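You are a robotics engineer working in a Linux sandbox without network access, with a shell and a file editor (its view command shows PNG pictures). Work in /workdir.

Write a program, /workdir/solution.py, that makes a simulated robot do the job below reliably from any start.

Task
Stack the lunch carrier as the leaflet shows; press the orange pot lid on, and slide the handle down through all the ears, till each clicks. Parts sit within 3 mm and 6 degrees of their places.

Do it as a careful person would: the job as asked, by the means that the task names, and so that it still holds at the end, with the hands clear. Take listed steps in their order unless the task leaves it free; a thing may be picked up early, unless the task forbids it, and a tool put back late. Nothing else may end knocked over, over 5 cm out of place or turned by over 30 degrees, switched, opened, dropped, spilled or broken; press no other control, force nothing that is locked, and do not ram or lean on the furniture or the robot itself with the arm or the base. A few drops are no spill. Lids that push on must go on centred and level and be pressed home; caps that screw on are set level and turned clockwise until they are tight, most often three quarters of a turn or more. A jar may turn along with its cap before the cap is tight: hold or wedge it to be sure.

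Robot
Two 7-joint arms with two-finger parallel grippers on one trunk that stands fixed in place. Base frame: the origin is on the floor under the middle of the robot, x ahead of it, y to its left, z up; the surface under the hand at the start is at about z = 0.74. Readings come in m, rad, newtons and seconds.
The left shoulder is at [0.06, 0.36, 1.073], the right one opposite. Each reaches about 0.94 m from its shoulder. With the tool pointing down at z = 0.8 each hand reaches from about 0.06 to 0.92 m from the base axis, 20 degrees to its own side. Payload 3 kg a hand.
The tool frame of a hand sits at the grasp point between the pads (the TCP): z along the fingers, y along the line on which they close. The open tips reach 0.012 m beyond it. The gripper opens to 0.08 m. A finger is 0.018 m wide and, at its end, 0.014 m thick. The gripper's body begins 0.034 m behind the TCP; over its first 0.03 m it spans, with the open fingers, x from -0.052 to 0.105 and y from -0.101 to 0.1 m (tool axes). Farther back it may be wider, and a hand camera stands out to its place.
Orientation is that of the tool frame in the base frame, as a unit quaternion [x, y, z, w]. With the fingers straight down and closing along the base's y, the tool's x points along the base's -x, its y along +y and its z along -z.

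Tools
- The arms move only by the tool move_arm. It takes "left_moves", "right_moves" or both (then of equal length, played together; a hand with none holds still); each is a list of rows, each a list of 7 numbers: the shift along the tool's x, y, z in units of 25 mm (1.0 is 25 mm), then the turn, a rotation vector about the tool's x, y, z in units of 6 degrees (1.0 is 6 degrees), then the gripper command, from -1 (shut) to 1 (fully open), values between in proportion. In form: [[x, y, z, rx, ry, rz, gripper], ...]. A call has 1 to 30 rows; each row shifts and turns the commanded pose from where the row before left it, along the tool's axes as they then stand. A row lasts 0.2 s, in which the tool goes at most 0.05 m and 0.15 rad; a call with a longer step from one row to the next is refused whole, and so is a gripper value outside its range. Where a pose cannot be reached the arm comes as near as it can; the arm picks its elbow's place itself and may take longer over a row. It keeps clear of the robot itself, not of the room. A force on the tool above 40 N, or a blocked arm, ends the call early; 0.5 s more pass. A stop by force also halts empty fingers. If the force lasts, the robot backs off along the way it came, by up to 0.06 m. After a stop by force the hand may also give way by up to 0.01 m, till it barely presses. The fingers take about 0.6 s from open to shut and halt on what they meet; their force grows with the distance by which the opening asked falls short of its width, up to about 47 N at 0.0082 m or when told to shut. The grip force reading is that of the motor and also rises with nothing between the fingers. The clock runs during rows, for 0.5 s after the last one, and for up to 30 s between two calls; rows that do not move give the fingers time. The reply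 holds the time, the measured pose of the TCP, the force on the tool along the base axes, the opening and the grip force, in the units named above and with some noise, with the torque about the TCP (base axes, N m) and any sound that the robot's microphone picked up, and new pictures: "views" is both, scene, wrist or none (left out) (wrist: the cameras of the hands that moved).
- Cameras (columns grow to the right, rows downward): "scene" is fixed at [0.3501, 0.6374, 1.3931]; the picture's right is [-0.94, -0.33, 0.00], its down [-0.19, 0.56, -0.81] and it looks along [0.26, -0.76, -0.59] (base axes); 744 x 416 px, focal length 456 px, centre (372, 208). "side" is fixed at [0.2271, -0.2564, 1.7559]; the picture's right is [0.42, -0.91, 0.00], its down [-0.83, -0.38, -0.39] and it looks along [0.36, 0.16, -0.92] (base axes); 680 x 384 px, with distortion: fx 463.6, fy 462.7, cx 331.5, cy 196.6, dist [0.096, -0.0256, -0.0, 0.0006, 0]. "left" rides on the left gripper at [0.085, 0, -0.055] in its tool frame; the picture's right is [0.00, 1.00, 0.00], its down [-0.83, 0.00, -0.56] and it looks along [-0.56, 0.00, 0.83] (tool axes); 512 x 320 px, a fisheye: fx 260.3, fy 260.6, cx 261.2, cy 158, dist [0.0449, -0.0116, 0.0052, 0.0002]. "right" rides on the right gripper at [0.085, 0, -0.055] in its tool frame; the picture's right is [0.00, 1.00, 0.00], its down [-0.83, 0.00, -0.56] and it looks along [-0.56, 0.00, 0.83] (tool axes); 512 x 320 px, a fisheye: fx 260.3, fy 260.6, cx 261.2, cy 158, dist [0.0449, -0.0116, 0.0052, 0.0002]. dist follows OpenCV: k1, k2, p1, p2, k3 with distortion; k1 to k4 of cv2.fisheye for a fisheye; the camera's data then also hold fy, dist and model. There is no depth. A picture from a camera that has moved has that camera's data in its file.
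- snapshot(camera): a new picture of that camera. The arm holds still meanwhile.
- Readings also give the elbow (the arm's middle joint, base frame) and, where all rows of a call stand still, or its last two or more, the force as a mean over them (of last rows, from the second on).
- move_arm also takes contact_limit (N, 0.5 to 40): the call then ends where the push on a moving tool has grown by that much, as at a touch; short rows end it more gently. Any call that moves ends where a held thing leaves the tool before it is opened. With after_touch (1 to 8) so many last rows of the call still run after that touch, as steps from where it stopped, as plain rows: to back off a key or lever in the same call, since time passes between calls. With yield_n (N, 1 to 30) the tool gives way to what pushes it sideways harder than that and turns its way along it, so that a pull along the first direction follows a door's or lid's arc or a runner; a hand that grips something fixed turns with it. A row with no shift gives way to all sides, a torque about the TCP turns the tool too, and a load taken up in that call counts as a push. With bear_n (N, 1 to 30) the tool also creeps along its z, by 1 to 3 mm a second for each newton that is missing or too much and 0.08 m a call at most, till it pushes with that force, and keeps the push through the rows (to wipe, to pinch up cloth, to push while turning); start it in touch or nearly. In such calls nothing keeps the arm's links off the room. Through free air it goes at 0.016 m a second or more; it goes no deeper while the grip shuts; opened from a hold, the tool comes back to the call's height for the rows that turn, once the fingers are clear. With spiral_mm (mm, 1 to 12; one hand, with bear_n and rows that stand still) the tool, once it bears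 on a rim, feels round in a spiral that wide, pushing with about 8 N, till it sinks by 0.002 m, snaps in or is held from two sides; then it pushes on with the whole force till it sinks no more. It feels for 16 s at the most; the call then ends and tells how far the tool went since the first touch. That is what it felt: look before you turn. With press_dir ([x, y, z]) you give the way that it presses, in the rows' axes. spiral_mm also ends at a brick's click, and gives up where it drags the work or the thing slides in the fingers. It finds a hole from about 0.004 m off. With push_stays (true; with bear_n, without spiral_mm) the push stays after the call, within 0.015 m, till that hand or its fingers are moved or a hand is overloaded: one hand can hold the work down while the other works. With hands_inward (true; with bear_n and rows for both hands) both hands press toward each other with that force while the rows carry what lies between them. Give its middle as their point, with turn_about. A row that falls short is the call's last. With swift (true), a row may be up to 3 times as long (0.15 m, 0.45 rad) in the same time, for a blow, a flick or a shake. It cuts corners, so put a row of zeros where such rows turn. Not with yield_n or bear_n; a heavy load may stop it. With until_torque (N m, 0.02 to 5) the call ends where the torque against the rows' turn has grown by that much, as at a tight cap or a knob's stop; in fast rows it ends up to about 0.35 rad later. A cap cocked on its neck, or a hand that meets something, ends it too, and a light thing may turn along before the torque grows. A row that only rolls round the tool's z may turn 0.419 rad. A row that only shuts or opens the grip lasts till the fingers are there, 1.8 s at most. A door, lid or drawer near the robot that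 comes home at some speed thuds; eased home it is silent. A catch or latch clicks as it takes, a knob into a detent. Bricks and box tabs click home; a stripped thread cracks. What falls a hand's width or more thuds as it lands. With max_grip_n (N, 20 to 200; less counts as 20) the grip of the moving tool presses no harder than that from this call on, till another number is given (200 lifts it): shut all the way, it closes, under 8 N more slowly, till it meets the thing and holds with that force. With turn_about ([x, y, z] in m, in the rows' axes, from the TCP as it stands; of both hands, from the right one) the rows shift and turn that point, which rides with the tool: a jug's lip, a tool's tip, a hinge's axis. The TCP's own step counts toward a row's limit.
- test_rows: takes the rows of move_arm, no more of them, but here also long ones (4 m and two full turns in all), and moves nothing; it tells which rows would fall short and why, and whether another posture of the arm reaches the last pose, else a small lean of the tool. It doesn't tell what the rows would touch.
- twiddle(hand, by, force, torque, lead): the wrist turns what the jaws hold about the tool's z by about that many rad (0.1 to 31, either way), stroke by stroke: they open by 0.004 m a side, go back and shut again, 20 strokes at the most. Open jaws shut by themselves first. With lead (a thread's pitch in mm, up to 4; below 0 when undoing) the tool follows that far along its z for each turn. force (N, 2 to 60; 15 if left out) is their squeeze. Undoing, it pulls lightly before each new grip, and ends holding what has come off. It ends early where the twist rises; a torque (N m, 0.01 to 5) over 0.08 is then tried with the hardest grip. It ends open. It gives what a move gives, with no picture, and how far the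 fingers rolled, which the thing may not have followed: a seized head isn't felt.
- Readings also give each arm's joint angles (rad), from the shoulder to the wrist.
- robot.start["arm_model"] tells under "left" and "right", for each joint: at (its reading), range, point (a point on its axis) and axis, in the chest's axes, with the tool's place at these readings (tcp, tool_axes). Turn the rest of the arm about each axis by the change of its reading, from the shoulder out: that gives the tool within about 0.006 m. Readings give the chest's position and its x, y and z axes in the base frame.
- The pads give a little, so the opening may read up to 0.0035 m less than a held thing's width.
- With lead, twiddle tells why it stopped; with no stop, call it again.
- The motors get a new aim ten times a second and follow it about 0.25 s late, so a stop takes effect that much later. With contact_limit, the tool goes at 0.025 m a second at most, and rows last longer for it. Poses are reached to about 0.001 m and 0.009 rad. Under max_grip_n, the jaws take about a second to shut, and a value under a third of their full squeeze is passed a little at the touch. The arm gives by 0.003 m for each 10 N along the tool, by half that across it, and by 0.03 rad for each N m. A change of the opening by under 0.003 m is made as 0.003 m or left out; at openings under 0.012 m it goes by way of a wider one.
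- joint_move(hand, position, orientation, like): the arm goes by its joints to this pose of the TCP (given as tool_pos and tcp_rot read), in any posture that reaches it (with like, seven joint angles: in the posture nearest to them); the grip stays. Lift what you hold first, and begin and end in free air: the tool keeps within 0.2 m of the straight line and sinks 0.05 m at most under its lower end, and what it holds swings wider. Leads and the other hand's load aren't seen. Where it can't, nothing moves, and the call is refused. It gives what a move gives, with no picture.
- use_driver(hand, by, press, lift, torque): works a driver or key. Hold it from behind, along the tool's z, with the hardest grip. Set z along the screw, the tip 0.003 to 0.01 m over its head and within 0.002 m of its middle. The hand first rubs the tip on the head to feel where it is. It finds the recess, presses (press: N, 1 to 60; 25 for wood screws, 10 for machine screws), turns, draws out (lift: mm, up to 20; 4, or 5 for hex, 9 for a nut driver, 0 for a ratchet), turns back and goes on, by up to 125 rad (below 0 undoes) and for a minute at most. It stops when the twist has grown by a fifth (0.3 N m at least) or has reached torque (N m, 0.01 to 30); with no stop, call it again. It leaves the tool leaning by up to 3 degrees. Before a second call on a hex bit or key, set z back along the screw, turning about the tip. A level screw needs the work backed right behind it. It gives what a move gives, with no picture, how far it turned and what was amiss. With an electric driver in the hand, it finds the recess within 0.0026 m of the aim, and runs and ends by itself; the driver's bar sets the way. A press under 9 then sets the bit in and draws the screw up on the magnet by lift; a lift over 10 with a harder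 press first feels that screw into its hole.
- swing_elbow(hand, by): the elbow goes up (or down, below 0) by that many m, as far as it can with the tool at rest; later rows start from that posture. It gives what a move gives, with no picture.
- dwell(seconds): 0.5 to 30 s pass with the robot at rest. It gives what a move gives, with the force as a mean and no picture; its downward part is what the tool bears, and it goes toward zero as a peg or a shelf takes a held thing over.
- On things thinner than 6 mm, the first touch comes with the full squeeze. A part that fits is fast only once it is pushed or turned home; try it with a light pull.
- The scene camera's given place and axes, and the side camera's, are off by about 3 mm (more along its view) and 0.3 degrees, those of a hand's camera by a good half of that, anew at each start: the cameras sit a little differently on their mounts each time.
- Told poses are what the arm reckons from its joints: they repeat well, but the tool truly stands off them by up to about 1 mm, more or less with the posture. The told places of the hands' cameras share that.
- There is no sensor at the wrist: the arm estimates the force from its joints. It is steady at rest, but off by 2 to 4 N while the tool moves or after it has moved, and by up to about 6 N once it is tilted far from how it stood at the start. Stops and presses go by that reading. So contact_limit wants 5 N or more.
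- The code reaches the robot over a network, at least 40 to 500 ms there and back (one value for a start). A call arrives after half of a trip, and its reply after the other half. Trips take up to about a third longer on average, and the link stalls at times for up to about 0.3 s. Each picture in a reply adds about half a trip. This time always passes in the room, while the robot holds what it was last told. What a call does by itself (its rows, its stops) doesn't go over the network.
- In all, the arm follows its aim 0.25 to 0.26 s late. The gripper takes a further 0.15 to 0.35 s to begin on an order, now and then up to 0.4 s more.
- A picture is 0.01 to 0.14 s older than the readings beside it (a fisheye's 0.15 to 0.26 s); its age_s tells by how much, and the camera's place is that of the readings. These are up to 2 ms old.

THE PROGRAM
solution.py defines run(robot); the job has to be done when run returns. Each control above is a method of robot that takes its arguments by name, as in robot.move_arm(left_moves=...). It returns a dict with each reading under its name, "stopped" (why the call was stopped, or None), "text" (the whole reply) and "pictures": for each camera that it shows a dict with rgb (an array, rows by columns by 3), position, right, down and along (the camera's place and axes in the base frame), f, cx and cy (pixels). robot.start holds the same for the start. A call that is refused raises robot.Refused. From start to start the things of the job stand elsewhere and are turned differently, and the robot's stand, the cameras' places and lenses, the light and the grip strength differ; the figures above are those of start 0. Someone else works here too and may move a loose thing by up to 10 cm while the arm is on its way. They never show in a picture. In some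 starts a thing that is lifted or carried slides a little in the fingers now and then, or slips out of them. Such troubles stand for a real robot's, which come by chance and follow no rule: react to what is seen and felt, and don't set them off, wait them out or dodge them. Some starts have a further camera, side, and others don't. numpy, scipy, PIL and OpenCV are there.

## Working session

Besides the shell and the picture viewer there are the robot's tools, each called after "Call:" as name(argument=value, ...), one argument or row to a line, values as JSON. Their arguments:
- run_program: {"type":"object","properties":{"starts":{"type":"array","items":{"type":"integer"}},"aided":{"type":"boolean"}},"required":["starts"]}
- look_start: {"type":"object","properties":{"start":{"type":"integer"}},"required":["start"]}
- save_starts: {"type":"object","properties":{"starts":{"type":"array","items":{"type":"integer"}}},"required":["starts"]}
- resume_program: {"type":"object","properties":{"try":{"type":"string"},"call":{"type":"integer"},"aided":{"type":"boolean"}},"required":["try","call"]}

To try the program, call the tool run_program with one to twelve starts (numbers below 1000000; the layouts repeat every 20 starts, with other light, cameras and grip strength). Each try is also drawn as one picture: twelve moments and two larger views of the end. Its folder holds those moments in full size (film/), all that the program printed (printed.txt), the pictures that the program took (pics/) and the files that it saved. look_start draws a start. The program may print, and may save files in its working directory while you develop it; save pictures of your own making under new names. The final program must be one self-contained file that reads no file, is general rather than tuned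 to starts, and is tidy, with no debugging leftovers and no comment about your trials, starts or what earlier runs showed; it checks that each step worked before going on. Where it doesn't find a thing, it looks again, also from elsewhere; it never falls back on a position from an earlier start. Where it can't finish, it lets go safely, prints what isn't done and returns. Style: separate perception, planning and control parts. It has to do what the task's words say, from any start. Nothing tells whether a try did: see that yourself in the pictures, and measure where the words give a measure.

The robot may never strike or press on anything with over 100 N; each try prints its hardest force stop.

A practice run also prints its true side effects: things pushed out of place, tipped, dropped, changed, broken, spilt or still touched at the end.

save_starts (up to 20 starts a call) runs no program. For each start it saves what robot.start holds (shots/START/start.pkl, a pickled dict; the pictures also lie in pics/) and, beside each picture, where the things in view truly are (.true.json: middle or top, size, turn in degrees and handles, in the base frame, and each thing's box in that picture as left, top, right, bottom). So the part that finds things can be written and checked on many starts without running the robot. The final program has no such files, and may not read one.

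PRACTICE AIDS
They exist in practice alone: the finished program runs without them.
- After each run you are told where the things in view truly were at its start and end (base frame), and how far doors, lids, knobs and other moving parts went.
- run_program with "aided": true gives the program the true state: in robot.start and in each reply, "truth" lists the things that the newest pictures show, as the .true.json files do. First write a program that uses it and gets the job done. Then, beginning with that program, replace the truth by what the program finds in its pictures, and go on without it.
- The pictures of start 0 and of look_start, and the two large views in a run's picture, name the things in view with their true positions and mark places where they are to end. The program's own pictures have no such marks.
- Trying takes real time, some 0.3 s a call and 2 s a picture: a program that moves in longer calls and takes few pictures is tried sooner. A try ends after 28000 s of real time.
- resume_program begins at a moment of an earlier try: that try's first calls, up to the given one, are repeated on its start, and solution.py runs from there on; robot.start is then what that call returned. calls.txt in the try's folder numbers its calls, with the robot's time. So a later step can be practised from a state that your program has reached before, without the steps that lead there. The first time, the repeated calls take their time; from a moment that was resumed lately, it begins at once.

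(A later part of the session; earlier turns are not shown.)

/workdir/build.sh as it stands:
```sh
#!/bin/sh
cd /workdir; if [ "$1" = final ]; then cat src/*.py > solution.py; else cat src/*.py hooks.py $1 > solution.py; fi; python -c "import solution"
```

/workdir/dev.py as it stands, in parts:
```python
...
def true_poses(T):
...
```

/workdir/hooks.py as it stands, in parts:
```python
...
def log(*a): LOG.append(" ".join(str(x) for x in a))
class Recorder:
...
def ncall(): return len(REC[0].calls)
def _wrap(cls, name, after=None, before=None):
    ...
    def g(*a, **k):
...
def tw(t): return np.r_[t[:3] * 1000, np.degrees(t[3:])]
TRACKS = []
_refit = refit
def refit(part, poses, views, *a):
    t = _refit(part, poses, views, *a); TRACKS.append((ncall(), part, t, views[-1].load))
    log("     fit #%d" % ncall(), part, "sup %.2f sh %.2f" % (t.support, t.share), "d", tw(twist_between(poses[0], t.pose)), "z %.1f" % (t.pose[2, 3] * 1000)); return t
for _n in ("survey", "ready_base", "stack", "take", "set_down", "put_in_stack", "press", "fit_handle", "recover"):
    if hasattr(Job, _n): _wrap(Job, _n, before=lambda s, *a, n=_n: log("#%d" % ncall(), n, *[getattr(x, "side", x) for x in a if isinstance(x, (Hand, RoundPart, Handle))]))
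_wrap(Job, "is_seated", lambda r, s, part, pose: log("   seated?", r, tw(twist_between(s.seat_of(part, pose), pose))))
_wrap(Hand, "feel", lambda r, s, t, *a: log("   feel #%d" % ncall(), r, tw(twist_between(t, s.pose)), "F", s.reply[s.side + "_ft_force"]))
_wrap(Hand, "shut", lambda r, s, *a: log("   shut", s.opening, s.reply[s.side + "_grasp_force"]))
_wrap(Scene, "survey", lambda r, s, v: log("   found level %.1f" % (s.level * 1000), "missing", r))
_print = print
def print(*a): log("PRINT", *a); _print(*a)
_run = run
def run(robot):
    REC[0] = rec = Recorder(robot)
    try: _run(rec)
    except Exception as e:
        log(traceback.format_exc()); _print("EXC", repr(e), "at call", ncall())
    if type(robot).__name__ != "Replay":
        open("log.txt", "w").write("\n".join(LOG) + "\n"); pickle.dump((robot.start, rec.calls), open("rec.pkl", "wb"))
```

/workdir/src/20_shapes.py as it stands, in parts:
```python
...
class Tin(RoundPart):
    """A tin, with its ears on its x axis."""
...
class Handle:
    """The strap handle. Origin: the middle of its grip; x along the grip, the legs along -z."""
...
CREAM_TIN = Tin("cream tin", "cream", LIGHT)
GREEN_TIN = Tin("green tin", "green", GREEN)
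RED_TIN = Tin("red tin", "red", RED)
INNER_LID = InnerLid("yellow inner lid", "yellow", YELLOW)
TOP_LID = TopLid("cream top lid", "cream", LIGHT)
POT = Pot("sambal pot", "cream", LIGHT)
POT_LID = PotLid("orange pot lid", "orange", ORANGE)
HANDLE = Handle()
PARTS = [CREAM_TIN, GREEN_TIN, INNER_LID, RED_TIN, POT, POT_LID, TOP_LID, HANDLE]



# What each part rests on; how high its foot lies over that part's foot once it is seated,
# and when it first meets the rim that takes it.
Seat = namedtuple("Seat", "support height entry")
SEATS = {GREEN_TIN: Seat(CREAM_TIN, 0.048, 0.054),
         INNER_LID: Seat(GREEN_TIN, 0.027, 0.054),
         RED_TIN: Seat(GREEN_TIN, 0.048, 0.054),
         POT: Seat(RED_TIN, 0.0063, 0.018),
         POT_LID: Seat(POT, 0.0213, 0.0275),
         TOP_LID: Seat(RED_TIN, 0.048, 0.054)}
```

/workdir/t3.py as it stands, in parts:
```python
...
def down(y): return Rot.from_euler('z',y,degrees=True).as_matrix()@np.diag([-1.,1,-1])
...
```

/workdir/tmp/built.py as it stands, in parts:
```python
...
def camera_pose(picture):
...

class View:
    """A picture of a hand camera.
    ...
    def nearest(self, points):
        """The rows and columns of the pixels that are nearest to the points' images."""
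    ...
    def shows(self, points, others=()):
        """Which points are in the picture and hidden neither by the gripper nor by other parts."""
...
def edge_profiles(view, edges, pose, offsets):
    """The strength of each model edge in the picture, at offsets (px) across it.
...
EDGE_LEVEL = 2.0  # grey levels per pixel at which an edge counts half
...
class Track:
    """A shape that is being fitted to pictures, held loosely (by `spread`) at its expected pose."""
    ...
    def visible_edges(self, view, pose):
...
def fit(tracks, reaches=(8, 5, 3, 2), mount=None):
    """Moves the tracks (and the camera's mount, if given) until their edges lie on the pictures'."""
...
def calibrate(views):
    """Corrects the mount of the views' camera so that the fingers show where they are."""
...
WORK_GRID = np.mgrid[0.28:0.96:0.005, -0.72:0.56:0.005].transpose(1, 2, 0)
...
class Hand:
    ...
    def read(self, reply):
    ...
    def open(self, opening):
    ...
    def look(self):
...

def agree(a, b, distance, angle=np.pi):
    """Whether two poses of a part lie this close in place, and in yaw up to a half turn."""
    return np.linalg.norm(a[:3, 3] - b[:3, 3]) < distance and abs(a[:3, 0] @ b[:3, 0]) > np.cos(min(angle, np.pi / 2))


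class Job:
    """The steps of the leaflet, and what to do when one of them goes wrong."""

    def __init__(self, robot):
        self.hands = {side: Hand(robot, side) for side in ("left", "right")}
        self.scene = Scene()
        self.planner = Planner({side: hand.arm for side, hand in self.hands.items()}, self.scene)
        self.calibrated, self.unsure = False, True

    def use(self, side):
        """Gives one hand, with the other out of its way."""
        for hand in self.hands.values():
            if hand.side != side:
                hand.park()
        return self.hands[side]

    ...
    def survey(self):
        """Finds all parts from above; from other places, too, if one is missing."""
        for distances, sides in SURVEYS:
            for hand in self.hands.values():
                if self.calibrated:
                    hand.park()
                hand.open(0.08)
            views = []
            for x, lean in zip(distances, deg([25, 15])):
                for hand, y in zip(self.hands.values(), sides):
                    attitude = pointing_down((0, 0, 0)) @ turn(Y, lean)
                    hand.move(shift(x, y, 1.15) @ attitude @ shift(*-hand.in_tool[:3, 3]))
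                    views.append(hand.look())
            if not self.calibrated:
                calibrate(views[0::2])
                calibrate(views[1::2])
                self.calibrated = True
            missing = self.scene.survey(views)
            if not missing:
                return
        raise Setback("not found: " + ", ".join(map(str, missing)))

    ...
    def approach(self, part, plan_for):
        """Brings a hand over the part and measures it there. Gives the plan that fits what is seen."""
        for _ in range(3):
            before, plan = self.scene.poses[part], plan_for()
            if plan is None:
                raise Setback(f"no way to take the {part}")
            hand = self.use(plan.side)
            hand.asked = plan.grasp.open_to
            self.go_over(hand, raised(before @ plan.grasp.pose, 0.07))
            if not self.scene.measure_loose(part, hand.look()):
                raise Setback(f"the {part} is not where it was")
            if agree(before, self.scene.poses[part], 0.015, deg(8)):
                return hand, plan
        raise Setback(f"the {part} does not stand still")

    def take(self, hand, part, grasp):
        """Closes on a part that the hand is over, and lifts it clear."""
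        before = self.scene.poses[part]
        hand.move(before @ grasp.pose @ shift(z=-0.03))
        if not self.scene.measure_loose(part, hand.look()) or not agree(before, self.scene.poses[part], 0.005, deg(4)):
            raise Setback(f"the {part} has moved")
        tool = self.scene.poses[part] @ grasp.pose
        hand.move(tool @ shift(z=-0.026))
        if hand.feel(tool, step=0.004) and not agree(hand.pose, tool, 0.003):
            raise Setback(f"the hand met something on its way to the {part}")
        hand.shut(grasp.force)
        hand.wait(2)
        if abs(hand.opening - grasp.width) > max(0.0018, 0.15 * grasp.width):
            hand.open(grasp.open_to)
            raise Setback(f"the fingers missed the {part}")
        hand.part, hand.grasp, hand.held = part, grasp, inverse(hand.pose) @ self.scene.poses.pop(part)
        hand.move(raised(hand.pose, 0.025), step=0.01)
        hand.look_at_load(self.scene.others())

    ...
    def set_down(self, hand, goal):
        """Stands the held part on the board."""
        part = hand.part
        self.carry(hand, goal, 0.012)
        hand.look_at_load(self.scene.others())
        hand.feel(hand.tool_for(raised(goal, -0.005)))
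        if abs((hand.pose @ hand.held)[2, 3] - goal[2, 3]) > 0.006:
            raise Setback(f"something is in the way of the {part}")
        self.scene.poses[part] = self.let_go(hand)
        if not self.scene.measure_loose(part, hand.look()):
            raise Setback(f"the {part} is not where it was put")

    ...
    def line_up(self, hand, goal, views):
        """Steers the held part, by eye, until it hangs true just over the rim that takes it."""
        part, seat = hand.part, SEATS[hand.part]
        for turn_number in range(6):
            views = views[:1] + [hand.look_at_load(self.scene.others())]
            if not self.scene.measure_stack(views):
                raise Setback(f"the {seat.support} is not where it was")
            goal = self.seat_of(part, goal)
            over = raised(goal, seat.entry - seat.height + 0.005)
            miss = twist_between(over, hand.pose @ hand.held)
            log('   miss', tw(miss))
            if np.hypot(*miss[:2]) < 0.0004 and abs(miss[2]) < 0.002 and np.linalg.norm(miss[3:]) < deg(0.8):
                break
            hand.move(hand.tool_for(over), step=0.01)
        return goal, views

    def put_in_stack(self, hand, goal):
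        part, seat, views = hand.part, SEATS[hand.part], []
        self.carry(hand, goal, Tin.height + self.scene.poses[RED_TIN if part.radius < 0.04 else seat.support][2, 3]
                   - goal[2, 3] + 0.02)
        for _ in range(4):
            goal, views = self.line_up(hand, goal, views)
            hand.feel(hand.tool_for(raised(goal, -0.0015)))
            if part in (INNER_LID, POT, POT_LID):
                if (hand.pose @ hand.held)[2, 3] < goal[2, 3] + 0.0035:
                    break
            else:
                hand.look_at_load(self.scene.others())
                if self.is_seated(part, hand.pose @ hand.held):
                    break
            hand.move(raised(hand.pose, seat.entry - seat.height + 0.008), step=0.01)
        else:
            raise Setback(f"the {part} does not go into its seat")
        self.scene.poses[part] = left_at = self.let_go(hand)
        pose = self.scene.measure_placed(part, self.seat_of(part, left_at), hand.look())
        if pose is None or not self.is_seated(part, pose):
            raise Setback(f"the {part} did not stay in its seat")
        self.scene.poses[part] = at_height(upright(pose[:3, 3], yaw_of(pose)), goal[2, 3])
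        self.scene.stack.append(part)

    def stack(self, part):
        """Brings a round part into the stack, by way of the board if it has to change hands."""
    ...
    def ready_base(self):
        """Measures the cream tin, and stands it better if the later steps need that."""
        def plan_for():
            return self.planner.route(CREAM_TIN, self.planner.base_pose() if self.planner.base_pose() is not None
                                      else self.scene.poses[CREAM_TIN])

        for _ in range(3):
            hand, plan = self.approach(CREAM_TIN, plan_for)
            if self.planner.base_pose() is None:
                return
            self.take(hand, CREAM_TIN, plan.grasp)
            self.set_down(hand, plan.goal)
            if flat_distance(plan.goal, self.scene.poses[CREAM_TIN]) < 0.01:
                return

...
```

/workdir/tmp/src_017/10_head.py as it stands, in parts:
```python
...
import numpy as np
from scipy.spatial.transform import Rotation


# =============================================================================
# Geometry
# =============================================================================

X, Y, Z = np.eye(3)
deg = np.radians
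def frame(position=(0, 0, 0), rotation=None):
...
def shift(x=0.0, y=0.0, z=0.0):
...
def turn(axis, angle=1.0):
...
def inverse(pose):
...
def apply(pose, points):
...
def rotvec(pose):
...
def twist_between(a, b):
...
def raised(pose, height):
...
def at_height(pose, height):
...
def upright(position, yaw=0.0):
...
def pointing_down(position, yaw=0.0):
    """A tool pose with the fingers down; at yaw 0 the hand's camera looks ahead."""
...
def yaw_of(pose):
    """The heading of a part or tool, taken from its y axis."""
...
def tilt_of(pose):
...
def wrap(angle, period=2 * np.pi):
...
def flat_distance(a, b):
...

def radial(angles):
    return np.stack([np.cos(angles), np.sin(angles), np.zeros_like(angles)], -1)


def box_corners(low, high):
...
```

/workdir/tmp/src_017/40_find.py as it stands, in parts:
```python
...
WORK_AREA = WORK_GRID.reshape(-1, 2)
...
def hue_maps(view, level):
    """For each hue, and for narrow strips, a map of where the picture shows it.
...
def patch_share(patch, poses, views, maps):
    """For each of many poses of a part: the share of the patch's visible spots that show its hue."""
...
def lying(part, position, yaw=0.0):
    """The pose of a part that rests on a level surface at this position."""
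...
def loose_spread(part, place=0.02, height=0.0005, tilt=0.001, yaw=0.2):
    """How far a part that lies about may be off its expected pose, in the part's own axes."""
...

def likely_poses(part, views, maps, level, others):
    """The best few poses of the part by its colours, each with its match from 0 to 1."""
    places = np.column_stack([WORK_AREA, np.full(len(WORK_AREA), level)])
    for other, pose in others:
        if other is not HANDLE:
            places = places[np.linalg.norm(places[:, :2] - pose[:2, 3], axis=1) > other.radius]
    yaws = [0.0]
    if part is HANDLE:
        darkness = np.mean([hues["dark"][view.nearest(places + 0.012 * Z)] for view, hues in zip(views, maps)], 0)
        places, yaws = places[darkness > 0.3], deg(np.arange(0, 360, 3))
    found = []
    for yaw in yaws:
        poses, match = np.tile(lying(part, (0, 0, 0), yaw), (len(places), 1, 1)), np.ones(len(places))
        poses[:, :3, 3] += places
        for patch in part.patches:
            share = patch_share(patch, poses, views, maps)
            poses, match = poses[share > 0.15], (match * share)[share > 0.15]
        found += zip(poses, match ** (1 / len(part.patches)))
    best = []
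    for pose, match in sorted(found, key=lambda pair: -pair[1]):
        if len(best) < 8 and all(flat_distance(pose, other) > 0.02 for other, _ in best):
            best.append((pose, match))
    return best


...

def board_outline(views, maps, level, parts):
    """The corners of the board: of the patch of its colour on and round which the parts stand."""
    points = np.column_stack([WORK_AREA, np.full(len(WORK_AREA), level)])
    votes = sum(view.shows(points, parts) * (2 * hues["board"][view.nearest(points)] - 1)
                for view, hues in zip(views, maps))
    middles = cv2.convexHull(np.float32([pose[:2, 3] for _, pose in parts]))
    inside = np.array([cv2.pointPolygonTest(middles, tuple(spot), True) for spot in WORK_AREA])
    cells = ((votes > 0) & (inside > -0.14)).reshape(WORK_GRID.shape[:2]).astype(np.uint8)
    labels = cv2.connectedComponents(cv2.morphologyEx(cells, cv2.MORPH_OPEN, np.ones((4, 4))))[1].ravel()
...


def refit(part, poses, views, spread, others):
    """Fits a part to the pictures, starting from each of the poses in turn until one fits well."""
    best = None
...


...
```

```bash
cd /workdir && rm -rf tmp/src_018 && cp -r src tmp/src_018 && python - <<'E'
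import re
def sub(path, old, new):
    s=open(path).read(); assert s.count(old)==1,(path,old,s.count(old)); open(path,'w').write(s.replace(old,new))
sub('src/10_head.py','''from scipy.spatial.transform import Rotation

''','''from scipy.spatial.transform import Rotation


class Setback(Exception):
    """A step did not go as planned; it can be tried again after a new look."""

''')
sub('src/10_head.py','''def radial(angles):''','''def agree(a, b, distance, angle=np.pi):
    """Whether two poses lie this close, in place and in the turn between them."""
    twist = twist_between(a, b)
    return np.linalg.norm(twist[:3]) < distance and np.linalg.norm(twist[3:]) < angle


def radial(angles):''')
sub('src/20_shapes.py','''PARTS = [CREAM_TIN, GREEN_TIN, INNER_LID, RED_TIN, POT, POT_LID, TOP_LID, HANDLE]



# What each part rests on; how high its foot lies over that part's foot once it is seated,
# and when it first meets the rim that takes it.
''','''INNER_PARTS = (INNER_LID, POT, POT_LID)  # these end up inside a tin

# The leaflet, step by step: what each part rests on, and how high its origin lies over that
# part's origin, once it is seated and when it first meets the rim or the ears that take it.
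''')
sub('src/20_shapes.py','''         TOP_LID: Seat(RED_TIN, 0.048, 0.054)}
''','''         TOP_LID: Seat(RED_TIN, 0.048, 0.054),
         HANDLE: Seat(RED_TIN, 0.122, Tin.ear_high + Handle.leg_length)}

BOARD_THICKNESS = 0.012


''')
s=open('src/40_find.py').read()
a=s.index('def likely_poses'); b=s.index('def board_outline'); c=s.index('def refit')
s=s[:a]+'''def likely_poses(part, patches, places, views, maps):
    """The best few poses of the part at these places by its colours, each with its match from 0 to 1."""
    yaws = [0.0]
    if part is HANDLE:
        darkness = np.mean([hues["dark"][view.nearest(places + 0.012 * Z)] for view, hues in zip(views, maps)], 0)
        places, yaws = places[darkness > 0.3], deg(np.arange(0, 360, 3))
    found = []
    for yaw in yaws:
        poses, match = np.tile(lying(part, (0, 0, 0), yaw), (len(places), 1, 1)), np.ones(len(places))
        poses[:, :3, 3] += places
        for patch in patches:
            share = patch_share(patch, poses, views, maps)
            poses, match = poses[share > 0.15], (match * share)[share > 0.15]
        found += zip(poses, match ** (1 / len(patches)))
    best = []
    for pose, match in sorted(found, key=lambda pair: -pair[1]):
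        if len(best) < 8 and all(flat_distance(pose, other) > 0.02 for other, _ in best):
            best.append((pose, match))
    return best


def search(part, places, spread, views, maps, others, on_board=True):
    """Looks for a part at these places. Gives a score from 0 to about 1 and the pose that earns it."""
    patches = [patch for patch in part.patches if on_board or patch.hue != "board"]
    found = [(0.0, None)]
    for pose, match in likely_poses(part, patches, places, views, maps):
        track = Track(part.outline, pose, views, spread, others)
        fit([track], (10, 8, 5, 3, 2))
        found.append((match * track.support / part.clearness, track.pose))
    return max(found, key=lambda pair: pair[0])


def turned_right(tin, pose, views, others, span=90):
    """The tin's pose, turned about its axis by up to `span` degrees to where its ears and flowers show best."""
    def evidence(turned):
        track, strengths = Track(tin.marks, turned, views, None, others), [np.zeros(1)]
        for view in views:
            edges = track.visible_edges(view, turned)[0]
            if len(edges):
                strengths.append(edge_profiles(view, edges, turned, np.array([-0.7, 0, 0.7]))[0].max(1))
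        strengths = np.concatenate(strengths)
        return np.mean(strengths / (abs(strengths) + 3 * EDGE_LEVEL))

    return max((pose @ turn(Z, angle) for angle in deg(np.arange(-span, span, 2))), key=evidence)


'''+s[b:c]+'''def refit(part, guesses, views, others):
    """Fits a part to the pictures from each guess (a pose and its spread) in turn, until one fits well."""
    best = None
    for pose, spread in guesses:
        track = Track(part.outline, pose, views, spread, others)
        fit([track], (12, 8, 5, 3))
        track.edges_of = part.edges
        fit([track], (6, 3, 2, 1.5))
        if best is None or track.support > best.support + 0.03:
            best = track
        if best.support > 0.85 * part.clearness:
            break
    return best


def is_sound(track, part):
    """Whether enough of the part's edges are in view and were found."""
    return track.share > 0.2 and track.support > 0.6 * part.clearness


def held_pose(part, expected, view, others):
    """The pose of a held part in the tool frame, or None if the picture does not show it near there.

    It may have sunk in the fingers or swung about the line on which they close.
    """
    if part is HANDLE:
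        spread = [0.0001, 0.003, 0.003, 0.05, 0.001, 0.001]
    else:
        tilt = 0.03 if part.radius > 0.04 else 0.01
        spread = [0.002, 0.002, 0.002, tilt, tilt, 0.03]
    poses = [raised(view.tool @ expected, -sunk) for sunk in (0, 0.004, 0.008)]
    poses += [view.tool @ turn(Y, swing) @ expected for swing in deg([7, -7, 15, -15])]
    track = refit(part, [(pose, spread) for pose in poses], [view], others)
    if not is_sound(track, part):
        return None
    view.load = [(part, track.pose)]
    return inverse(view.tool) @ track.pose
'''
open('src/40_find.py','w').write(s)
E
cat > src/45_scene.py <<'E'


class Scene:
    """What is known of the parts: where each one is, and which of them are in the stack."""

    SEARCH_ORDER = [INNER_LID, TOP_LID, GREEN_TIN, RED_TIN, POT_LID, CREAM_TIN, POT, HANDLE]
    FAIR_SCORE, GOOD_SCORE = 0.33, 0.6

    def __init__(self):
        self.poses, self.stack, self.levels, self.board = {}, [CREAM_TIN], [], None

    @property
    def level(self):
        """The height of the board; until it is measured, a little over that of the table."""
        return float(np.median(self.levels)) if self.levels else 0.75

    def pose_of(self, part):
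        if part not in self.poses:
            raise Setback(f"the {part} is nowhere to be seen")
        return self.poses[part]

    def others(self, *parts):
        return [(part, pose) for part, pose in self.poses.items() if part not in parts]

    def loose(self):
        return [part for part in self.SEARCH_ORDER if part not in self.stack or self.stack == [part]]

    def to_stack(self):
        return [part for part in SEATS if part not in self.stack]

    def top_tin(self):
        return [part for part in self.stack if part.has_ears][-1]

    def is_over_base(self, pose):
        return flat_distance(pose, self.pose_of(CREAM_TIN)) < Tin.radius

    def seat_of(self, part, like=None):
        """The part's pose in the stack; of those that will do, the one that is turned most like `like`."""
        seat = SEATS[part]
        support = self.pose_of(seat.support)
        yaw = yaw_of(support)
        if like is not None:
            yaw = yaw_of(like) + (wrap(yaw - yaw_of(like), np.pi) if part.has_ears or part is HANDLE else 0.0)
        return upright(support[:3, 3] + seat.height * Z, yaw)

    # ---- From afar ------------------------------------------------------------------------

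    def survey(self, parts, views):
        """Looks for these loose parts in pictures from above. Gives those that it misses."""
        maps = [hue_maps(view, self.level) for view in views]
        if len(self.stack) > 1:
            self.follow_stack(views, maps)
        for part in parts:
            self.poses.pop(part, None)
        for part in parts:
            self.look_for(part, views, maps)
        feet = [pose[2, 3] for part, pose in self.poses.items() if part.has_ears or part is INNER_LID]
        if feet and not self.levels:
            self.levels.append(np.median(feet))
        if self.board is None and len(self.poses) > 5:
            self.board = board_outline(views, maps, self.level, self.others())
        return [part for part in parts if part not in self.poses]

    def look_for(self, part, views, maps):
        score, pose = 0.0, None
        for found in self.findings(part, views, maps):
            score, pose = max((score, pose), found, key=lambda pair: pair[0])
            if score > self.GOOD_SCORE:
                break
        if score > self.FAIR_SCORE:
            self.poses[part] = turned_right(part, pose, views, self.others()) if part.has_ears else pose

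    def findings(self, part, views, maps):
        """The best finding on the board, then on the stack if the part is due there, then beside the board."""
        others, places = self.others(), np.column_stack([WORK_AREA, np.full(len(WORK_AREA), self.level)])
        for other, pose in others:
            if other is not HANDLE:
                places = places[np.linalg.norm(places[:, :2] - pose[:2, 3], axis=1) > other.radius]
        spread = loose_spread(part, height=0.003 if self.levels else 0.01, tilt=0.1 if part is TOP_LID else 0.01)
        yield search(part, places, spread, views, maps, others)
        anyhow = loose_spread(part, height=0.008, tilt=0.15)
        if part is self.to_stack()[0] and SEATS[part].support in self.poses:
            seat = self.seat_of(part)
            if part is HANDLE:
                guesses = [(raised(seat, up), [0.002, 0.002, 0.01, 0.02, 0.02, 0.03]) for up in np.arange(0, 0.11, 0.02)]
                track = refit(part, guesses, views, others)
                yield track.support / part.clearness if is_sound(track, part) else 0.0, track.pose
            else:
                yield search(part, places_round(seat, 0.05), anyhow, views, maps, others, on_board=False)
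        yield search(part, places - BOARD_THICKNESS / 2 * Z, anyhow, views, maps, others, on_board=False)

    def follow_stack(self, views, maps):
        """Finds the top of the stack, and takes the rest of it along if it has been shifted."""
        top = TOP_LID if TOP_LID in self.stack else self.top_tin()
        before, others = self.poses[top], [(part, self.poses[part]) for part in self.stack if part is not top]
        spread = loose_spread(top, height=0.002)
        track = refit(top, [(before, spread)], views, others)
        if is_sound(track, top) and flat_distance(track.pose, before) < 0.004:
            return
        score, now = search(top, places_round(before, 0.12), spread, views, maps, [], on_board=False)
        if score > self.GOOD_SCORE:
            self.move_stack(before, upright(now[:3, 3], yaw_of(before)))

    def move_stack(self, before, now):
        """Shifts and turns the whole stack on the board as one of its parts has been."""
        motion = upright([*now[:2, 3], 0], yaw_of(now) - yaw_of(before)) @ shift(*-before[:2, 3])
        for part in self.stack:
            self.poses[part] = motion @ self.poses[part]

    # ---- From close by --------------------------------------------------------------------

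    def measure_loose(self, part, view):
        """Measures a loose part in a close picture. False if it is not near where it was."""
        before, others = self.poses[part], self.others(part)
        yaw = np.arctan2(before[1, 0], before[0, 0])
        flat = loose_spread(part, height=0.002 if part.has_ears else 0.0005, tilt=0.005)
        guesses = [(lying(part, [*before[:2, 3], level], yaw), flat)
                   for level in (self.level, self.level - BOARD_THICKNESS)]
        anyhow = (before, loose_spread(part, height=0.005, tilt=0.1))
        guesses = guesses + [anyhow] if agree(before, guesses[0][0], 0.006, deg(4)) else [anyhow] + guesses
        track = refit(part, guesses, [view], others)
        if is_sound(track, part) and part.has_ears:
            track = refit(part, [(turned_right(part, track.pose, [view], others), track.spread)], [view], others)
        if not is_sound(track, part):
            return False
        self.poses[part] = track.pose
        if part.has_ears and abs(track.pose[2, 3] - self.level) < 0.005 and tilt_of(track.pose) < deg(1):
            self.levels.append(track.pose[2, 3])
        return True

    def measure_stack(self, views, yaw_span=0):
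        """Measures the stack by its top, and the open pot if it shows. False if the stack is not there."""
        for part in [TOP_LID] * (TOP_LID in self.stack) + [self.top_tin()]:
            before, others = self.poses[part], self.others(part)
            covered = TOP_LID in self.stack and part is not TOP_LID
            spread = loose_spread(part, place=0.0003 if covered else 0.004, height=0.0003, yaw=0.05)
            guess = turned_right(part, before, views, others, yaw_span) if yaw_span and part.has_ears else before
            track = refit(part, [(guess, spread)], views, others)
            if is_sound(track, part):
                self.move_stack(before, track.pose)
            elif not covered:
                return False
        if self.stack[-1] is POT:
            track = Track(POT.rim, self.poses[POT], views, loose_spread(POT, 0.002, 0.0002), self.others(POT))
            fit([track], (6, 4, 2, 1.5))
            if track.share > 0.7 and is_sound(track, POT):
                self.poses[POT] = upright([*track.pose[:2, 3], self.poses[POT][2, 3]])
        return True

    def measure_placed(self, part, pose, view):
        """The pose of a part that was let go near this pose, however it has settled, or None.

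        In the shade of a tin the picture can only confirm the pose.
        """
        if part in INNER_PARTS:
            edges, spread = POT.rim if part is POT else part.outline, loose_spread(part, 0.001, 0.0003, 0.01)
            track = Track(edges, pose, [view], spread, self.others(part))
            fit([track], (5, 3, 2, 1.5))
            return track.pose if track.support > 0.35 else None
        spread = loose_spread(part, 0.005, 0.004, 0.05, 0.05)
        track = refit(part, [(pose, spread), (raised(pose, 0.005), spread)], [view], self.others(part))
        return track.pose if is_sound(track, part) else None
E
python - <<'E'
def sub(path, old, new):
    s=open(path).read(); assert s.count(old)==1,(path,old,s.count(old)); open(path,'w').write(s.replace(old,new))
sub('/workdir/src/40_find.py','''def likely_poses(''','''def places_round(pose, reach):
    """Places on a level grid round the pose."""
    steps = np.arange(-reach, reach + 0.001, 0.005)
    return pose[:3, 3] + np.array([(x, y, 0) for x in steps for y in steps if np.hypot(x, y) <= reach])


def likely_poses(''')
E
cat kin.py | head -60
```

```text
import numpy as np,pickle
from scipy.spatial.transform import Rotation as Rot
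def rodr(a,t):
    K=np.array([[0,-a[2],a[1]],[a[2],0,-a[0]],[-a[1],a[0],0]]); return np.eye(3)+np.sin(t)*K+(1-np.cos(t))*K@K
class Kin:
    def __init__(s,start,h):
        m=start['arm_model'][h]; s.at=np.array(m['at']); s.rng=np.array(m['range']); s.pt=np.array(m['point'])+start['chest position']
        s.ax=np.array(m['axis']); s.ax/=np.linalg.norm(s.ax,axis=1)[:,None]; s.tcp=np.array(m['tcp'])+start['chest position']; s.R0=np.array(m['tool_axes']).T
    def fk(s,q):
        R=np.eye(3);t=np.zeros(3);P=[];A=[]
        for i in range(7):
            P.append(R@s.pt[i]+t);A.append(R@s.ax[i]); Ri=rodr(s.ax[i],q[i]-s.at[i]); t=t+R@(s.pt[i]-Ri@s.pt[i]); R=R@Ri
        return R@s.tcp+t,R@s.R0,np.array(P),np.array(A)
    def ik(s,p,R,q,it=60):
        q=np.array(q,float); mid=s.rng.mean(1); half=(s.rng[:,1]-s.rng[:,0])/2
        for _ in range(it):
            x,Q,P,A=s.fk(q); e=np.r_[p-x,0.3*Rot.from_matrix(R@Q.T).as_rotvec()]
            J=np.vstack([np.cross(A,x-P).T,0.3*A.T]); Ji=J.T@np.linalg.inv(J@J.T+1e-4*np.eye(6))
            g=-((q-mid)/half)**7*0.3
            d=Ji@e+(np.eye(7)-Ji@J)@g; d*=min(1,0.3/abs(d).max()); q=np.clip(q+d,s.rng[:,0],s.rng[:,1])
        x,Q,P,A=s.fk(q)
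        ok=np.linalg.norm(p-x)<0.002 and Rot.from_matrix(R@Q.T).magnitude()<0.01
        return q,ok,np.minimum(q-s.rng[:,0],s.rng[:,1]-q).min()
```

```bash
cd /workdir && cat > src/50_plan.py <<'E'


# =============================================================================
# Planning
# =============================================================================

# pose: the tool in the part's frame; open_to, let_go: openings before and after the hold;
# width: what the opening reads with the part held; force: the limit of the squeeze.
Grasp = namedtuple("Grasp", "pose open_to let_go width force lean", defaults=[0.0])
# One leg of a part's way; `last` is False if the goal is only a halt on the board.
Plan = namedtuple("Plan", "cost side grasp goal last", defaults=[True])

FULL_GRIP, SOFT_GRIP = 200, 20
CAMERA_ROUND_RIM = deg(57.6)  # how far round a tin the camera stands from the fingers on its wall


def grasps_of(part):
    """The ways to hold a part.

    Tins are held by the wall where a flower is in view, and the handle by the top of a leg (the
    first way is the one for sliding it in). The rest is held by the middle, with the hand leaning
    if a neighbour leaves no room.
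    """
    if part is HANDLE:
        return [Grasp(frame((leg * HANDLE.half_span, 0.0067, -0.024), np.array([Z, -X, -Y]).T) @ turn(Z, yaw),
                      0.02, 0.026, 0.0025, FULL_GRIP) for yaw in (0, np.pi) for leg in (1, -1)]
    if part.has_ears:
        return [Grasp(pointing_down(0.0535 * radial(angle) + (part.height - 0.008) * Z, angle - sign * np.pi / 2),
                      0.026, 0.016, 0.0027, FULL_GRIP)
                for angle in deg(np.arange(0, 360, 10)) for sign in (-1, 1)
                if abs(wrap(angle, np.pi)) > deg(38) and abs(wrap(angle + sign * CAMERA_ROUND_RIM, np.pi)) > deg(28)]
    height, *rest = {INNER_LID: (0.018, 0.050, 0.036, 0.021, FULL_GRIP),
                     TOP_LID: (0.030, 0.050, 0.036, 0.021, FULL_GRIP),
                     POT: (0.028, 0.060, 0.045, 0.036, SOFT_GRIP),
                     POT_LID: (0.0138, 0.062, 0.050, 0.043, SOFT_GRIP)}[part]
    return [Grasp(pointing_down((height + 0.003 * (lean != 0)) * Z, yaw) @ turn(Y, lean), *rest, lean)
            for yaw in deg(np.arange(0, 360, 15)) for lean in deg([0, -15, -26, 25, 40])]


def posts_of(part, pose):
    """Upright cylinders that cover a part: rows of x, y, radius and the height of the top."""
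    if part is HANDLE:
        spots = [(x, 0, -z) for x in (-HANDLE.half_span, HANDLE.half_span) for z in np.arange(0, 0.2, 0.016)]
        spots += [(x, 0, 0) for x in np.arange(-0.048, 0.05, 0.016)]
        return np.array([(x, y, 0.010, z + 0.009) for x, y, z in apply(pose, spots)])
    slope = abs(np.sin(tilt_of(pose)))
    posts = [(*pose[:2, 3], s.radius, pose[2, 3] + s.high + slope * s.radius) for s in part.solids]
    if part.has_ears:
        ears = apply(pose, [(sign * 0.059, 0, part.ear_high) for sign in (-1, 1)])
        posts += [(x, y, 0.017, z) for x, y, z in ears]
    return np.array(posts)


def bulk_of(part):
    """Points that span the part, in its own frame."""
    if part is HANDLE:
        return box_corners((-HANDLE.half_span, 0, -HANDLE.leg_length), (HANDLE.half_span, 0, 0))
    return (part.ear_reach if part.has_ears else part.radius) * radial(deg(np.arange(0, 360, 30)))


def lattice(low, high, spacing=0.015):
    """Points all over the faces of a box."""
    axes = [np.linspace(a, b, int(np.ceil((b - a) / spacing)) + 1) for a, b in zip(low, high)]
    points = np.stack(np.meshgrid(*axes), -1).reshape(-1, 3)
    return points[((points == low) | (points == high)).any(1)]


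# The hand without its fingers (tool frame): the body, the box behind it, the camera and the wrist.
PALM = np.vstack([lattice((-0.024, -0.101, -0.050), (0.024, 0.101, -0.034)),
                  lattice((-0.031, -0.101, -0.107), (0.031, 0.101, -0.066), 0.021),
                  lattice((-0.052, -0.017, -0.082), (-0.026, 0.017, -0.044)),
                  lattice((0.024, -0.025, -0.084), (0.113, 0.025, -0.050)),
                  lattice((-0.045, -0.045, -0.190), (0.045, 0.045, -0.107), 0.03)])
FINGER = np.vstack([lattice((-0.009, 0, -0.008), (0.009, 0.015, 0.012), 0.01),
                    lattice((-0.011, 0.008, -0.034), (0.011, 0.027, -0.016), 0.011)])


def hand_points(opening):
    finger = FINGER + opening / 2 * Y
    return np.vstack([PALM, finger, finger * [1, -1, 1]])


class Arm:
    """Where an arm reaches with ease."""

    def __init__(self, side, shoulder):
        self.shoulder, self.sign = np.asarray(shoulder), 1 if side == "left" else -1

    def azimuth(self, tool):
        away = tool[:3, 3] - self.shoulder
        return np.arctan2(away[1], away[0])

    def roll(self, tool):
        """How far a tool that points down is turned from the middle of the wrist's range."""
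        return wrap(yaw_of(tool) - self.azimuth(tool) + self.sign * deg(45))

    def heading(self, tool):
        """The tool's yaw, counted the way that the wrist can turn."""
        if is_level(tool):
            return yaw_of(tool)
        return self.roll(tool) + self.azimuth(tool) - self.sign * deg(45)

    def stretch(self, tool):
        """The distance from the shoulder to the wrist."""
        away = tool[:3, 3] - 0.207 * tool[:3, 2] - self.shoulder
        along = away @ tool[:3, 2]
        return np.hypot(along, np.linalg.norm(away - along * tool[:3, 2]) - 0.088)

    def strain(self, tool):
        """0 for an easy pose, more for an awkward one, and infinite out of reach or near the other hand."""
        stretch = self.stretch(tool)
        if not 0.25 < stretch < 0.70 or abs(self.roll(tool)) > deg(140) or self.sign * tool[1, 3] < -0.32:
            return np.inf
        return 0.3 * (self.heading(tool) - self.azimuth(tool) / 2) ** 2 + 30 * max(0.0, stretch - 0.66)


def is_level(tool):
    """Whether the fingers point sideways rather than down."""
    return tool[2, 2] > -0.5


def shortfall(value, wanted):
    return max(0.0, wanted - value)


def cheapest(plans):
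    return min((plan for plan in plans if plan and plan.cost < np.inf), key=lambda plan: plan.cost, default=None)


class Planner:
    """Chooses hands, grasps and spots."""

    def __init__(self, arms, scene):
        self.arms, self.scene = arms, scene
        self.shunned = []  # the sides and tool poses of plans that went wrong
        self.blocked = []  # posts where something unseen was in the way

    # ---- Room for the hand ----------------------------------------------------------------

    def posts(self, *skipped):
        return np.vstack([np.reshape(self.blocked, (-1, 4))]
                         + [posts_of(*entry) for entry in self.scene.others(*skipped)])

    def posts_round(self, part, pose):
        """What the hand has to keep off when it holds the part there; on the stack, it is above that."""
        on_stack = part is not CREAM_TIN and self.scene.is_over_base(pose)
        return self.posts(part, *(self.scene.stack if on_stack else ()))

    def clearance(self, tool, opening, posts):
        """The gap that the hand keeps when it comes straight down to this pose.

        It also keeps off the board, and off the leaflet, which leans back behind the board.
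        """
        points = apply(tool, hand_points(opening))
        posts = posts[np.linalg.norm(posts[:, :2] - tool[:2, 3], axis=1) - posts[:, 2] < 0.17]
        aside = np.hypot(points[:, :1] - posts[:, 0], points[:, 1:2] - posts[:, 1]) - posts[:, 2]
        heights = points[:, 2] - self.scene.level
        return min(np.maximum(aside, points[:, 2:] - posts[:, 3]).min(initial=0.05), heights[:len(PALM)].min(),
                   (self.scene.board[:, 0, 0].max() + 0.02 + 0.6 * heights - points[:, 0]).min())

    def effort(self, side, tool, opening, posts):
        strain = self.arms[side].strain(tool)
        gap = self.clearance(tool, opening, posts) if strain < np.inf else -np.inf
        if gap < -0.002:
            return np.inf
        failures = sum(side == other and agree(tool, pose, 0.025, deg(25)) for other, pose in self.shunned)
        return strain + 40 * shortfall(gap, 0.02) + 600 * shortfall(gap, 0.006) + 3 * failures

    def hover(self, part, grasp):
        """The tool pose over a grasp from which the part is looked at, clear of all neighbours."""
        pose = self.scene.poses[part]
        posts = self.posts_round(part, pose)
        tools = [raised(pose @ grasp.pose, height) for height in np.arange(0.07, 0.2, 0.02)]
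        return next((tool for tool in tools if self.clearance(tool, grasp.open_to, posts) > 0.015), tools[-1])

    def travel_height(self, start, end, load):
        """How high the tool has to be to pass over everything on a straight way with its load (points)."""
        offsets = np.vstack([np.vstack([hand_points(0.08), load]) @ tool[:3, :3].T for tool in (start, end)])
        posts, way = self.posts(), end[:2, 3] - start[:2, 3]
        share = np.clip((posts[:, :2] - start[:2, 3]) @ way / (way @ way + 1e-9), 0, 1)
        aside = np.linalg.norm(posts[:, :2] - start[:2, 3] - share[:, None] * way, axis=1) - posts[:, 2]
        near = aside < np.linalg.norm(offsets[:, :2], axis=1).max() + 0.02
        return max([self.scene.level + Tin.height, *posts[near, 3]]) - offsets[:, 2].min() + 0.02

    # ---- Ways for the parts ---------------------------------------------------------------

    def takes(self, part, start, straight=False):
        """The ways to take the part where it lies; of a part that is the same all round, each hand's best."""
        posts, plans = self.posts_round(part, start), []
        for side in self.arms:
            ways = [Plan(self.effort(side, start @ grasp.pose, grasp.open_to, posts) + 3 * abs(grasp.lean),
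                         side, grasp, start) for grasp in grasps_of(part) if not (straight and grasp.lean)]
            plans += ways if part.has_ears or part is HANDLE else [cheapest(ways)]
        return [plan for plan in plans if plan and plan.cost < np.inf]

    def transfer(self, part, takes, goal):
        """The easiest of the takes for bringing the part to the goal, or None."""
        period = 360 if part is HANDLE else 180 if part.has_ears else 15
        goals, posts = [goal @ turn(Z, yaw) for yaw in deg(np.arange(0, 360, period))], self.posts_round(part, goal)
        return cheapest(take._replace(goal=end, cost=take.cost + self.effort(
            take.side, end @ take.grasp.pose, take.grasp.let_go, posts)) for take in takes for end in goals)

    def free_spots(self, part):
        """Places on the board with room for the part, each with the gap to its nearest neighbour."""
        spots = np.array([spot for spot in WORK_GRID[::2, ::2].reshape(-1, 2)
                          if cv2.pointPolygonTest(self.scene.board, tuple(spot), True) > part.radius + 0.005])
        posts = self.posts(part)
        gaps = (np.linalg.norm(spots[:, None] - posts[:, :2], axis=2) - posts[:, 2]).min(1)
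        gaps -= part.ear_reach if part.has_ears else part.radius
        return [(spot, gap) for spot, gap in zip(spots, gaps) if gap > 0.008]

    def halts(self, part):
        """Poses all over the board in which the part can be left for a while, each with its drawback."""
        if part is HANDLE:
            (x, _), (_, y) = (self.scene.board[:, 0].min(0) + self.scene.board[:, 0].max(0)) / 2, self.scene.pose_of(CREAM_TIN)[:2, 3]
            return [(lying(HANDLE, (x - 0.09, y - aside, self.scene.level), deg(-90)), 0.0) for aside in (0.22, 0.18)]
        spots = []
        for spot, gap in sorted(self.free_spots(part), key=lambda pair: -pair[1]):
            if all(np.linalg.norm(spot - other) > 0.07 for other, _ in spots):
                spots.append((spot, gap))
        return [(upright([*spot, self.scene.level], yaw), 60 * shortfall(gap, 0.04))
                for spot, gap in spots for yaw in deg([0, 60, 120] if part.has_ears else [0])]

    def last_leg(self, part, start, goal):
        if part is HANDLE:
            grasp = grasps_of(HANDLE)[0]
            cost = self.effort("right", start @ grasp.pose, grasp.open_to, self.posts_round(part, start))
            return cheapest([Plan(cost, "right", grasp, goal)])
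        return self.transfer(part, self.takes(part, start, straight=True), goal)

    def route(self, part, goal):
        """The next leg of the part's way to the goal: all of it, or to a halt where it is taken anew."""
        start = self.scene.pose_of(part)
        plans = [self.last_leg(part, start, goal)]
        if not plans[0] or plans[0].cost > 5:
            takes = self.takes(part, start)
            for halt, drawback in self.halts(part):
                first = self.transfer(part, takes, halt)
                second = first and self.last_leg(part, halt, goal)
                if second:
                    plans.append(first._replace(cost=first.cost + second.cost + drawback + 3, last=False))
        if not cheapest(plans):
            raise Setback(f"no hand can bring the {part} to its place")
        return cheapest(plans)

    def resting_place(self, side, part, grasp, now):
        """A pose nearby on the board in which this hand can leave the part that it holds."""
        plans = []
        for halt, drawback in self.halts(part):
            take = Plan(drawback + 10 * flat_distance(halt, now), side, grasp, now)
            plans.append(self.transfer(part, [take], halt))
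        if not cheapest(plans):
            raise Setback(f"there is no room to put the {part} down")
        return cheapest(plans).goal

    def base_pose(self):
        """Where the cream tin should stand instead of where it does, or None if it stands well.

        The right hand has to reach it and to pass beside the stack for the other parts, and the
        ears have to point roughly ahead for that hand to bring the handle in from the side.
        """
        now = self.scene.pose_of(CREAM_TIN)
        room = {POT: 0.14, POT_LID: 0.14, GREEN_TIN: 0.16, RED_TIN: 0.17, INNER_LID: 0.16, TOP_LID: 0.16, HANDLE: 0.085}
        neighbours = [(posts_of(part, pose)[:None if part is HANDLE else 1, :2], room[part])
                      for part, pose in self.scene.others(CREAM_TIN)]

        def drawback(spot):
            cramped = sum(shortfall(np.linalg.norm(middles - spot, axis=1).min(), gap) for middles, gap in neighbours)
            stretch = self.arms["right"].stretch(pointing_down([*spot, self.scene.level + 0.03]))
            return 100 * cramped + 300 * shortfall(0.68, stretch)

        on_board = agree(now, upright([*now[:2, 3], self.scene.level], yaw_of(now)), 0.004, deg(2))
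        if on_board and deg(-30) < wrap(yaw_of(now), np.pi) < deg(20) and drawback(now[:2, 3]) < 1:
            return None
        spots = [spot for spot, _ in self.free_spots(CREAM_TIN)] + [now[:2, 3]] * on_board
        steps = np.linalg.norm(spots - now[:2, 3], axis=1)
        costs = [drawback(spot) + 20 * step + 150 * shortfall(0.042, step) for spot, step in zip(spots, steps)]
        return upright([*spots[np.argmin(costs)], self.scene.level], deg(-5))

    def aim_of(self, part, like):
        """Where to put the part within the play of its seat, so that the stack does not creep off its axis."""
        seat = self.scene.seat_of(part, like)
        if part in (POT, POT_LID):
            return seat
        base = self.scene.poses[CREAM_TIN]
        pull = (base - seat)[:2, 3]
        pull *= min(1.0, 0.0007 / (np.linalg.norm(pull) + 1e-9))
        turned = np.clip(wrap(yaw_of(base) - yaw_of(seat), np.pi), deg(-1), deg(1))
        return shift(*pull) @ seat @ turn(Z, turned)

    def reach_over(self, spot, sides):
        """The hand and the tool pose, fingers down, that reach a spot over the stack most easily."""
        tools = [pointing_down(spot, yaw) for yaw in deg(np.arange(0, 360, 15))]
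        return min(((side, tool) for side in sides for tool in tools), key=lambda way: self.arms[way[0]].strain(way[1]))
E
cat > src/60_hand.py <<'E'


# =============================================================================
# Control
# =============================================================================

class Hand:
    """One arm with its gripper and camera."""

    CREEP = 0.0015  # metres a row, where a touch is due

    def __init__(self, robot, side):
        self.robot, self.side = robot, side
        self.arm = Arm(side, np.add(robot.start["chest position"], robot.start["arm_model"][side]["point"][1]))
        self.read(robot.start)
        self.in_tool, self.mount = inverse(self.pose) @ camera_pose(robot.start["pictures"][side]), np.zeros(6)
        self.asked, self.clicked, self.parked = 0.08, False, False
        self.part = self.grasp = self.held = None  # what it holds, how, and that part's pose in the tool frame

    def read(self, reply):
        self.reply = reply
        turned = Rotation.from_quat(reply[self.side + "_tcp_rot"]).as_matrix()
        self.pose = frame(reply[self.side + "_tool_pos"], turned)
        self.opening = reply[self.side + "_opening"]

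    @property
    def load_pose(self):
        return self.pose @ self.held

    def tool_for(self, goal):
        """The tool pose that brings the held part to the goal."""
        return goal @ inverse(self.held)

    def send(self, twists, **options):
        """Plays the twists as rows. Gives the reason if they were cut short."""
        rows = [[*map(float, np.r_[twist[:3] / 0.025, twist[3:] / deg(6)]), self.asked / 0.04 - 1] for twist in twists]
        self.parked = False
        for first in range(0, len(rows), 30):
            try:
                self.read(self.robot.move_arm(**{self.side + "_moves": rows[first:first + 30]}, **options))
            except self.robot.Refused as refusal:
                raise Setback(f"a move was refused ({refusal})")
            self.clicked |= bool(re.search(r"heard:.*(click|snap)", self.reply["text"]))
            if self.part and (self.opening < 0.4 * self.grasp.width or "left the tool" in str(self.reply["stopped"])):
                lost, self.part = self.part, None
                raise Setback(f"the {lost} slipped out of the fingers")
            if self.reply["stopped"]:
                return self.reply["stopped"]
        return None

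    def twists(self, start, target, step):
        """Even steps along a straight line, with the yaw changing the way that the wrist can turn."""
        yaw_from, yaw_to = self.arm.heading(start), self.arm.heading(target)
        unturned = turn(Z, -yaw_from) @ start
        lean, way = rotvec(inverse(unturned) @ turn(Z, -yaw_to) @ target), target[:3, 3] - start[:3, 3]
        angle = np.hypot(yaw_to - yaw_from, np.linalg.norm(lean))
        count = int(max(np.linalg.norm(way) / step, angle / min(0.13, 5 * step))) + 1
        poses = [frame(start[:3, 3] + s * way,
                       (turn(Z, yaw_from + s * (yaw_to - yaw_from)) @ unturned @ turn(lean, s))[:3, :3])
                 for s in np.linspace(0, 1, count + 1)]
        return [twist_between(a, b) for a, b in zip(poses, poses[1:])]

    def move(self, target, step=None):
        """Goes through free air to the target, at `step` metres a row."""
        stopped = self.send(self.twists(self.pose, target, step or (0.025 if self.part else 0.04)))
        if stopped or not agree(self.pose, target, 0.012, deg(4)):
            raise Setback(f"the {self.side} arm did not get where it was sent ({stopped})")

    def rise(self, height):
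        if self.pose[2, 3] < height - 0.003:
            self.move(at_height(self.pose, height))

    def travel(self, target, height):
        """Goes up to the height, across, and down to the target."""
        self.rise(height)
        self.move(at_height(target, max(height, target[2, 3])))
        if target[2, 3] < height - 0.003:
            self.move(target)

    def feel_down(self, target, step=0.005, creep=0.007, limit=7):
        """Goes down to the target, the last stretch very slowly. True if it touched something on the way."""
        if creep and self.pose[2, 3] > target[2, 3] + creep + 0.002:
            near = raised(target, creep)
            twists = self.twists(self.pose, near, step) + self.twists(near, target, self.CREEP)
        else:
            twists = self.twists(self.pose, target, self.CREEP if creep else step)
        return bool(self.send(twists, contact_limit=limit))

    def press(self, most=38):
        """Pushes on what the fingertips touch, harder and harder until it clicks, and lets off again."""
        touch, pushed = self.pose, np.zeros(6)
        while not self.clicked and self.reply[self.side + "_ft_force"][2] < most and pushed[2] < 0.06:
            step = np.r_[twist_between(self.pose, touch)[:2], 0.003, 0, 0, 0]
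            if self.send([step / 3] * 3):
                return
            pushed += step
        pushed[2] -= twist_between(touch, self.pose)[2]
        self.send([-pushed / 4] * 4)

    def wait(self, rows, **options):
        return self.send([np.zeros(6)] * rows, **options)

    def open(self, opening):
        self.asked, self.part = opening, None
        self.wait(1)

    def shut(self, force=FULL_GRIP):
        self.asked = 0.0
        self.wait(1, max_grip_n=force)

    def look(self):
        self.wait(2, views="wrist")
        view = View(self.reply["pictures"][self.side], self.pose[:3, 3], self.in_tool, self.mount, self.opening)
        self.pose = view.tool
        return view

    def look_at_load(self, others):
        """A picture, in which the held part's pose in the hand is measured anew."""
        view = self.look()
        held = held_pose(self.part, self.held, view, others)
        if held is None:
            raise Setback(f"the {self.part} does not sit in the hand as it should")
        self.held = held
        return view

    def draw_back(self):
        """Takes the open fingers off what they have let go."""
        self.move(self.pose @ shift(z=-0.06) if is_level(self.pose) else raised(self.pose, 0.05), step=0.015)

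    def park(self):
        if not self.parked:
            if is_level(self.pose):
                self.draw_back()
            self.rise(1.06 if is_level(self.pose) else 1.02)
            self.move(pointing_down(self.arm.shoulder + (0.32, self.arm.sign * 0.17, 0.01)))
            self.parked = True
E
cat > src/70_job.py <<'E'


class Job:
    """The steps of the leaflet, and what to do when one of them goes wrong."""

    # Where the cameras stand for a survey: two distances ahead, and the y of the left and the right one.
    SURVEYS = [((0.49, 0.62), (0.17, -0.27)), ((0.42, 0.56), (0.04, -0.40)), ((0.52, 0.64), (0.30, -0.15))]
    TRIES = 5

    def __init__(self, robot):
        self.hands = {side: Hand(robot, side) for side in ("left", "right")}
        self.scene = Scene()
        self.planner = Planner({side: hand.arm for side, hand in self.hands.items()}, self.scene)
        self.calibrated = False
        self.trying = []  # the sides and tool poses of the plan under way

    def use(self, side):
        """Gives one hand, with the other out of its way."""
        for hand in self.hands.values():
            if hand.side != side:
                hand.park()
        return self.hands[side]

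    def go_over(self, hand, tool):
        load = apply(hand.held, bulk_of(hand.part)) if hand.part else np.zeros((0, 3))
        hand.travel(tool, self.planner.travel_height(hand.pose, tool, load))

    # ---- Looking --------------------------------------------------------------------------

    def survey(self):
        """Finds all parts from above; from other places, too, if one is missing."""
        missing = self.scene.loose()
        for distances, sides in self.SURVEYS:
            for hand in self.hands.values():
                if self.calibrated:
                    hand.park()
                hand.open(0.08)
            views = []
            for x, lean in zip(distances, deg([25, 15])):
                for hand, y in zip(self.hands.values(), sides):
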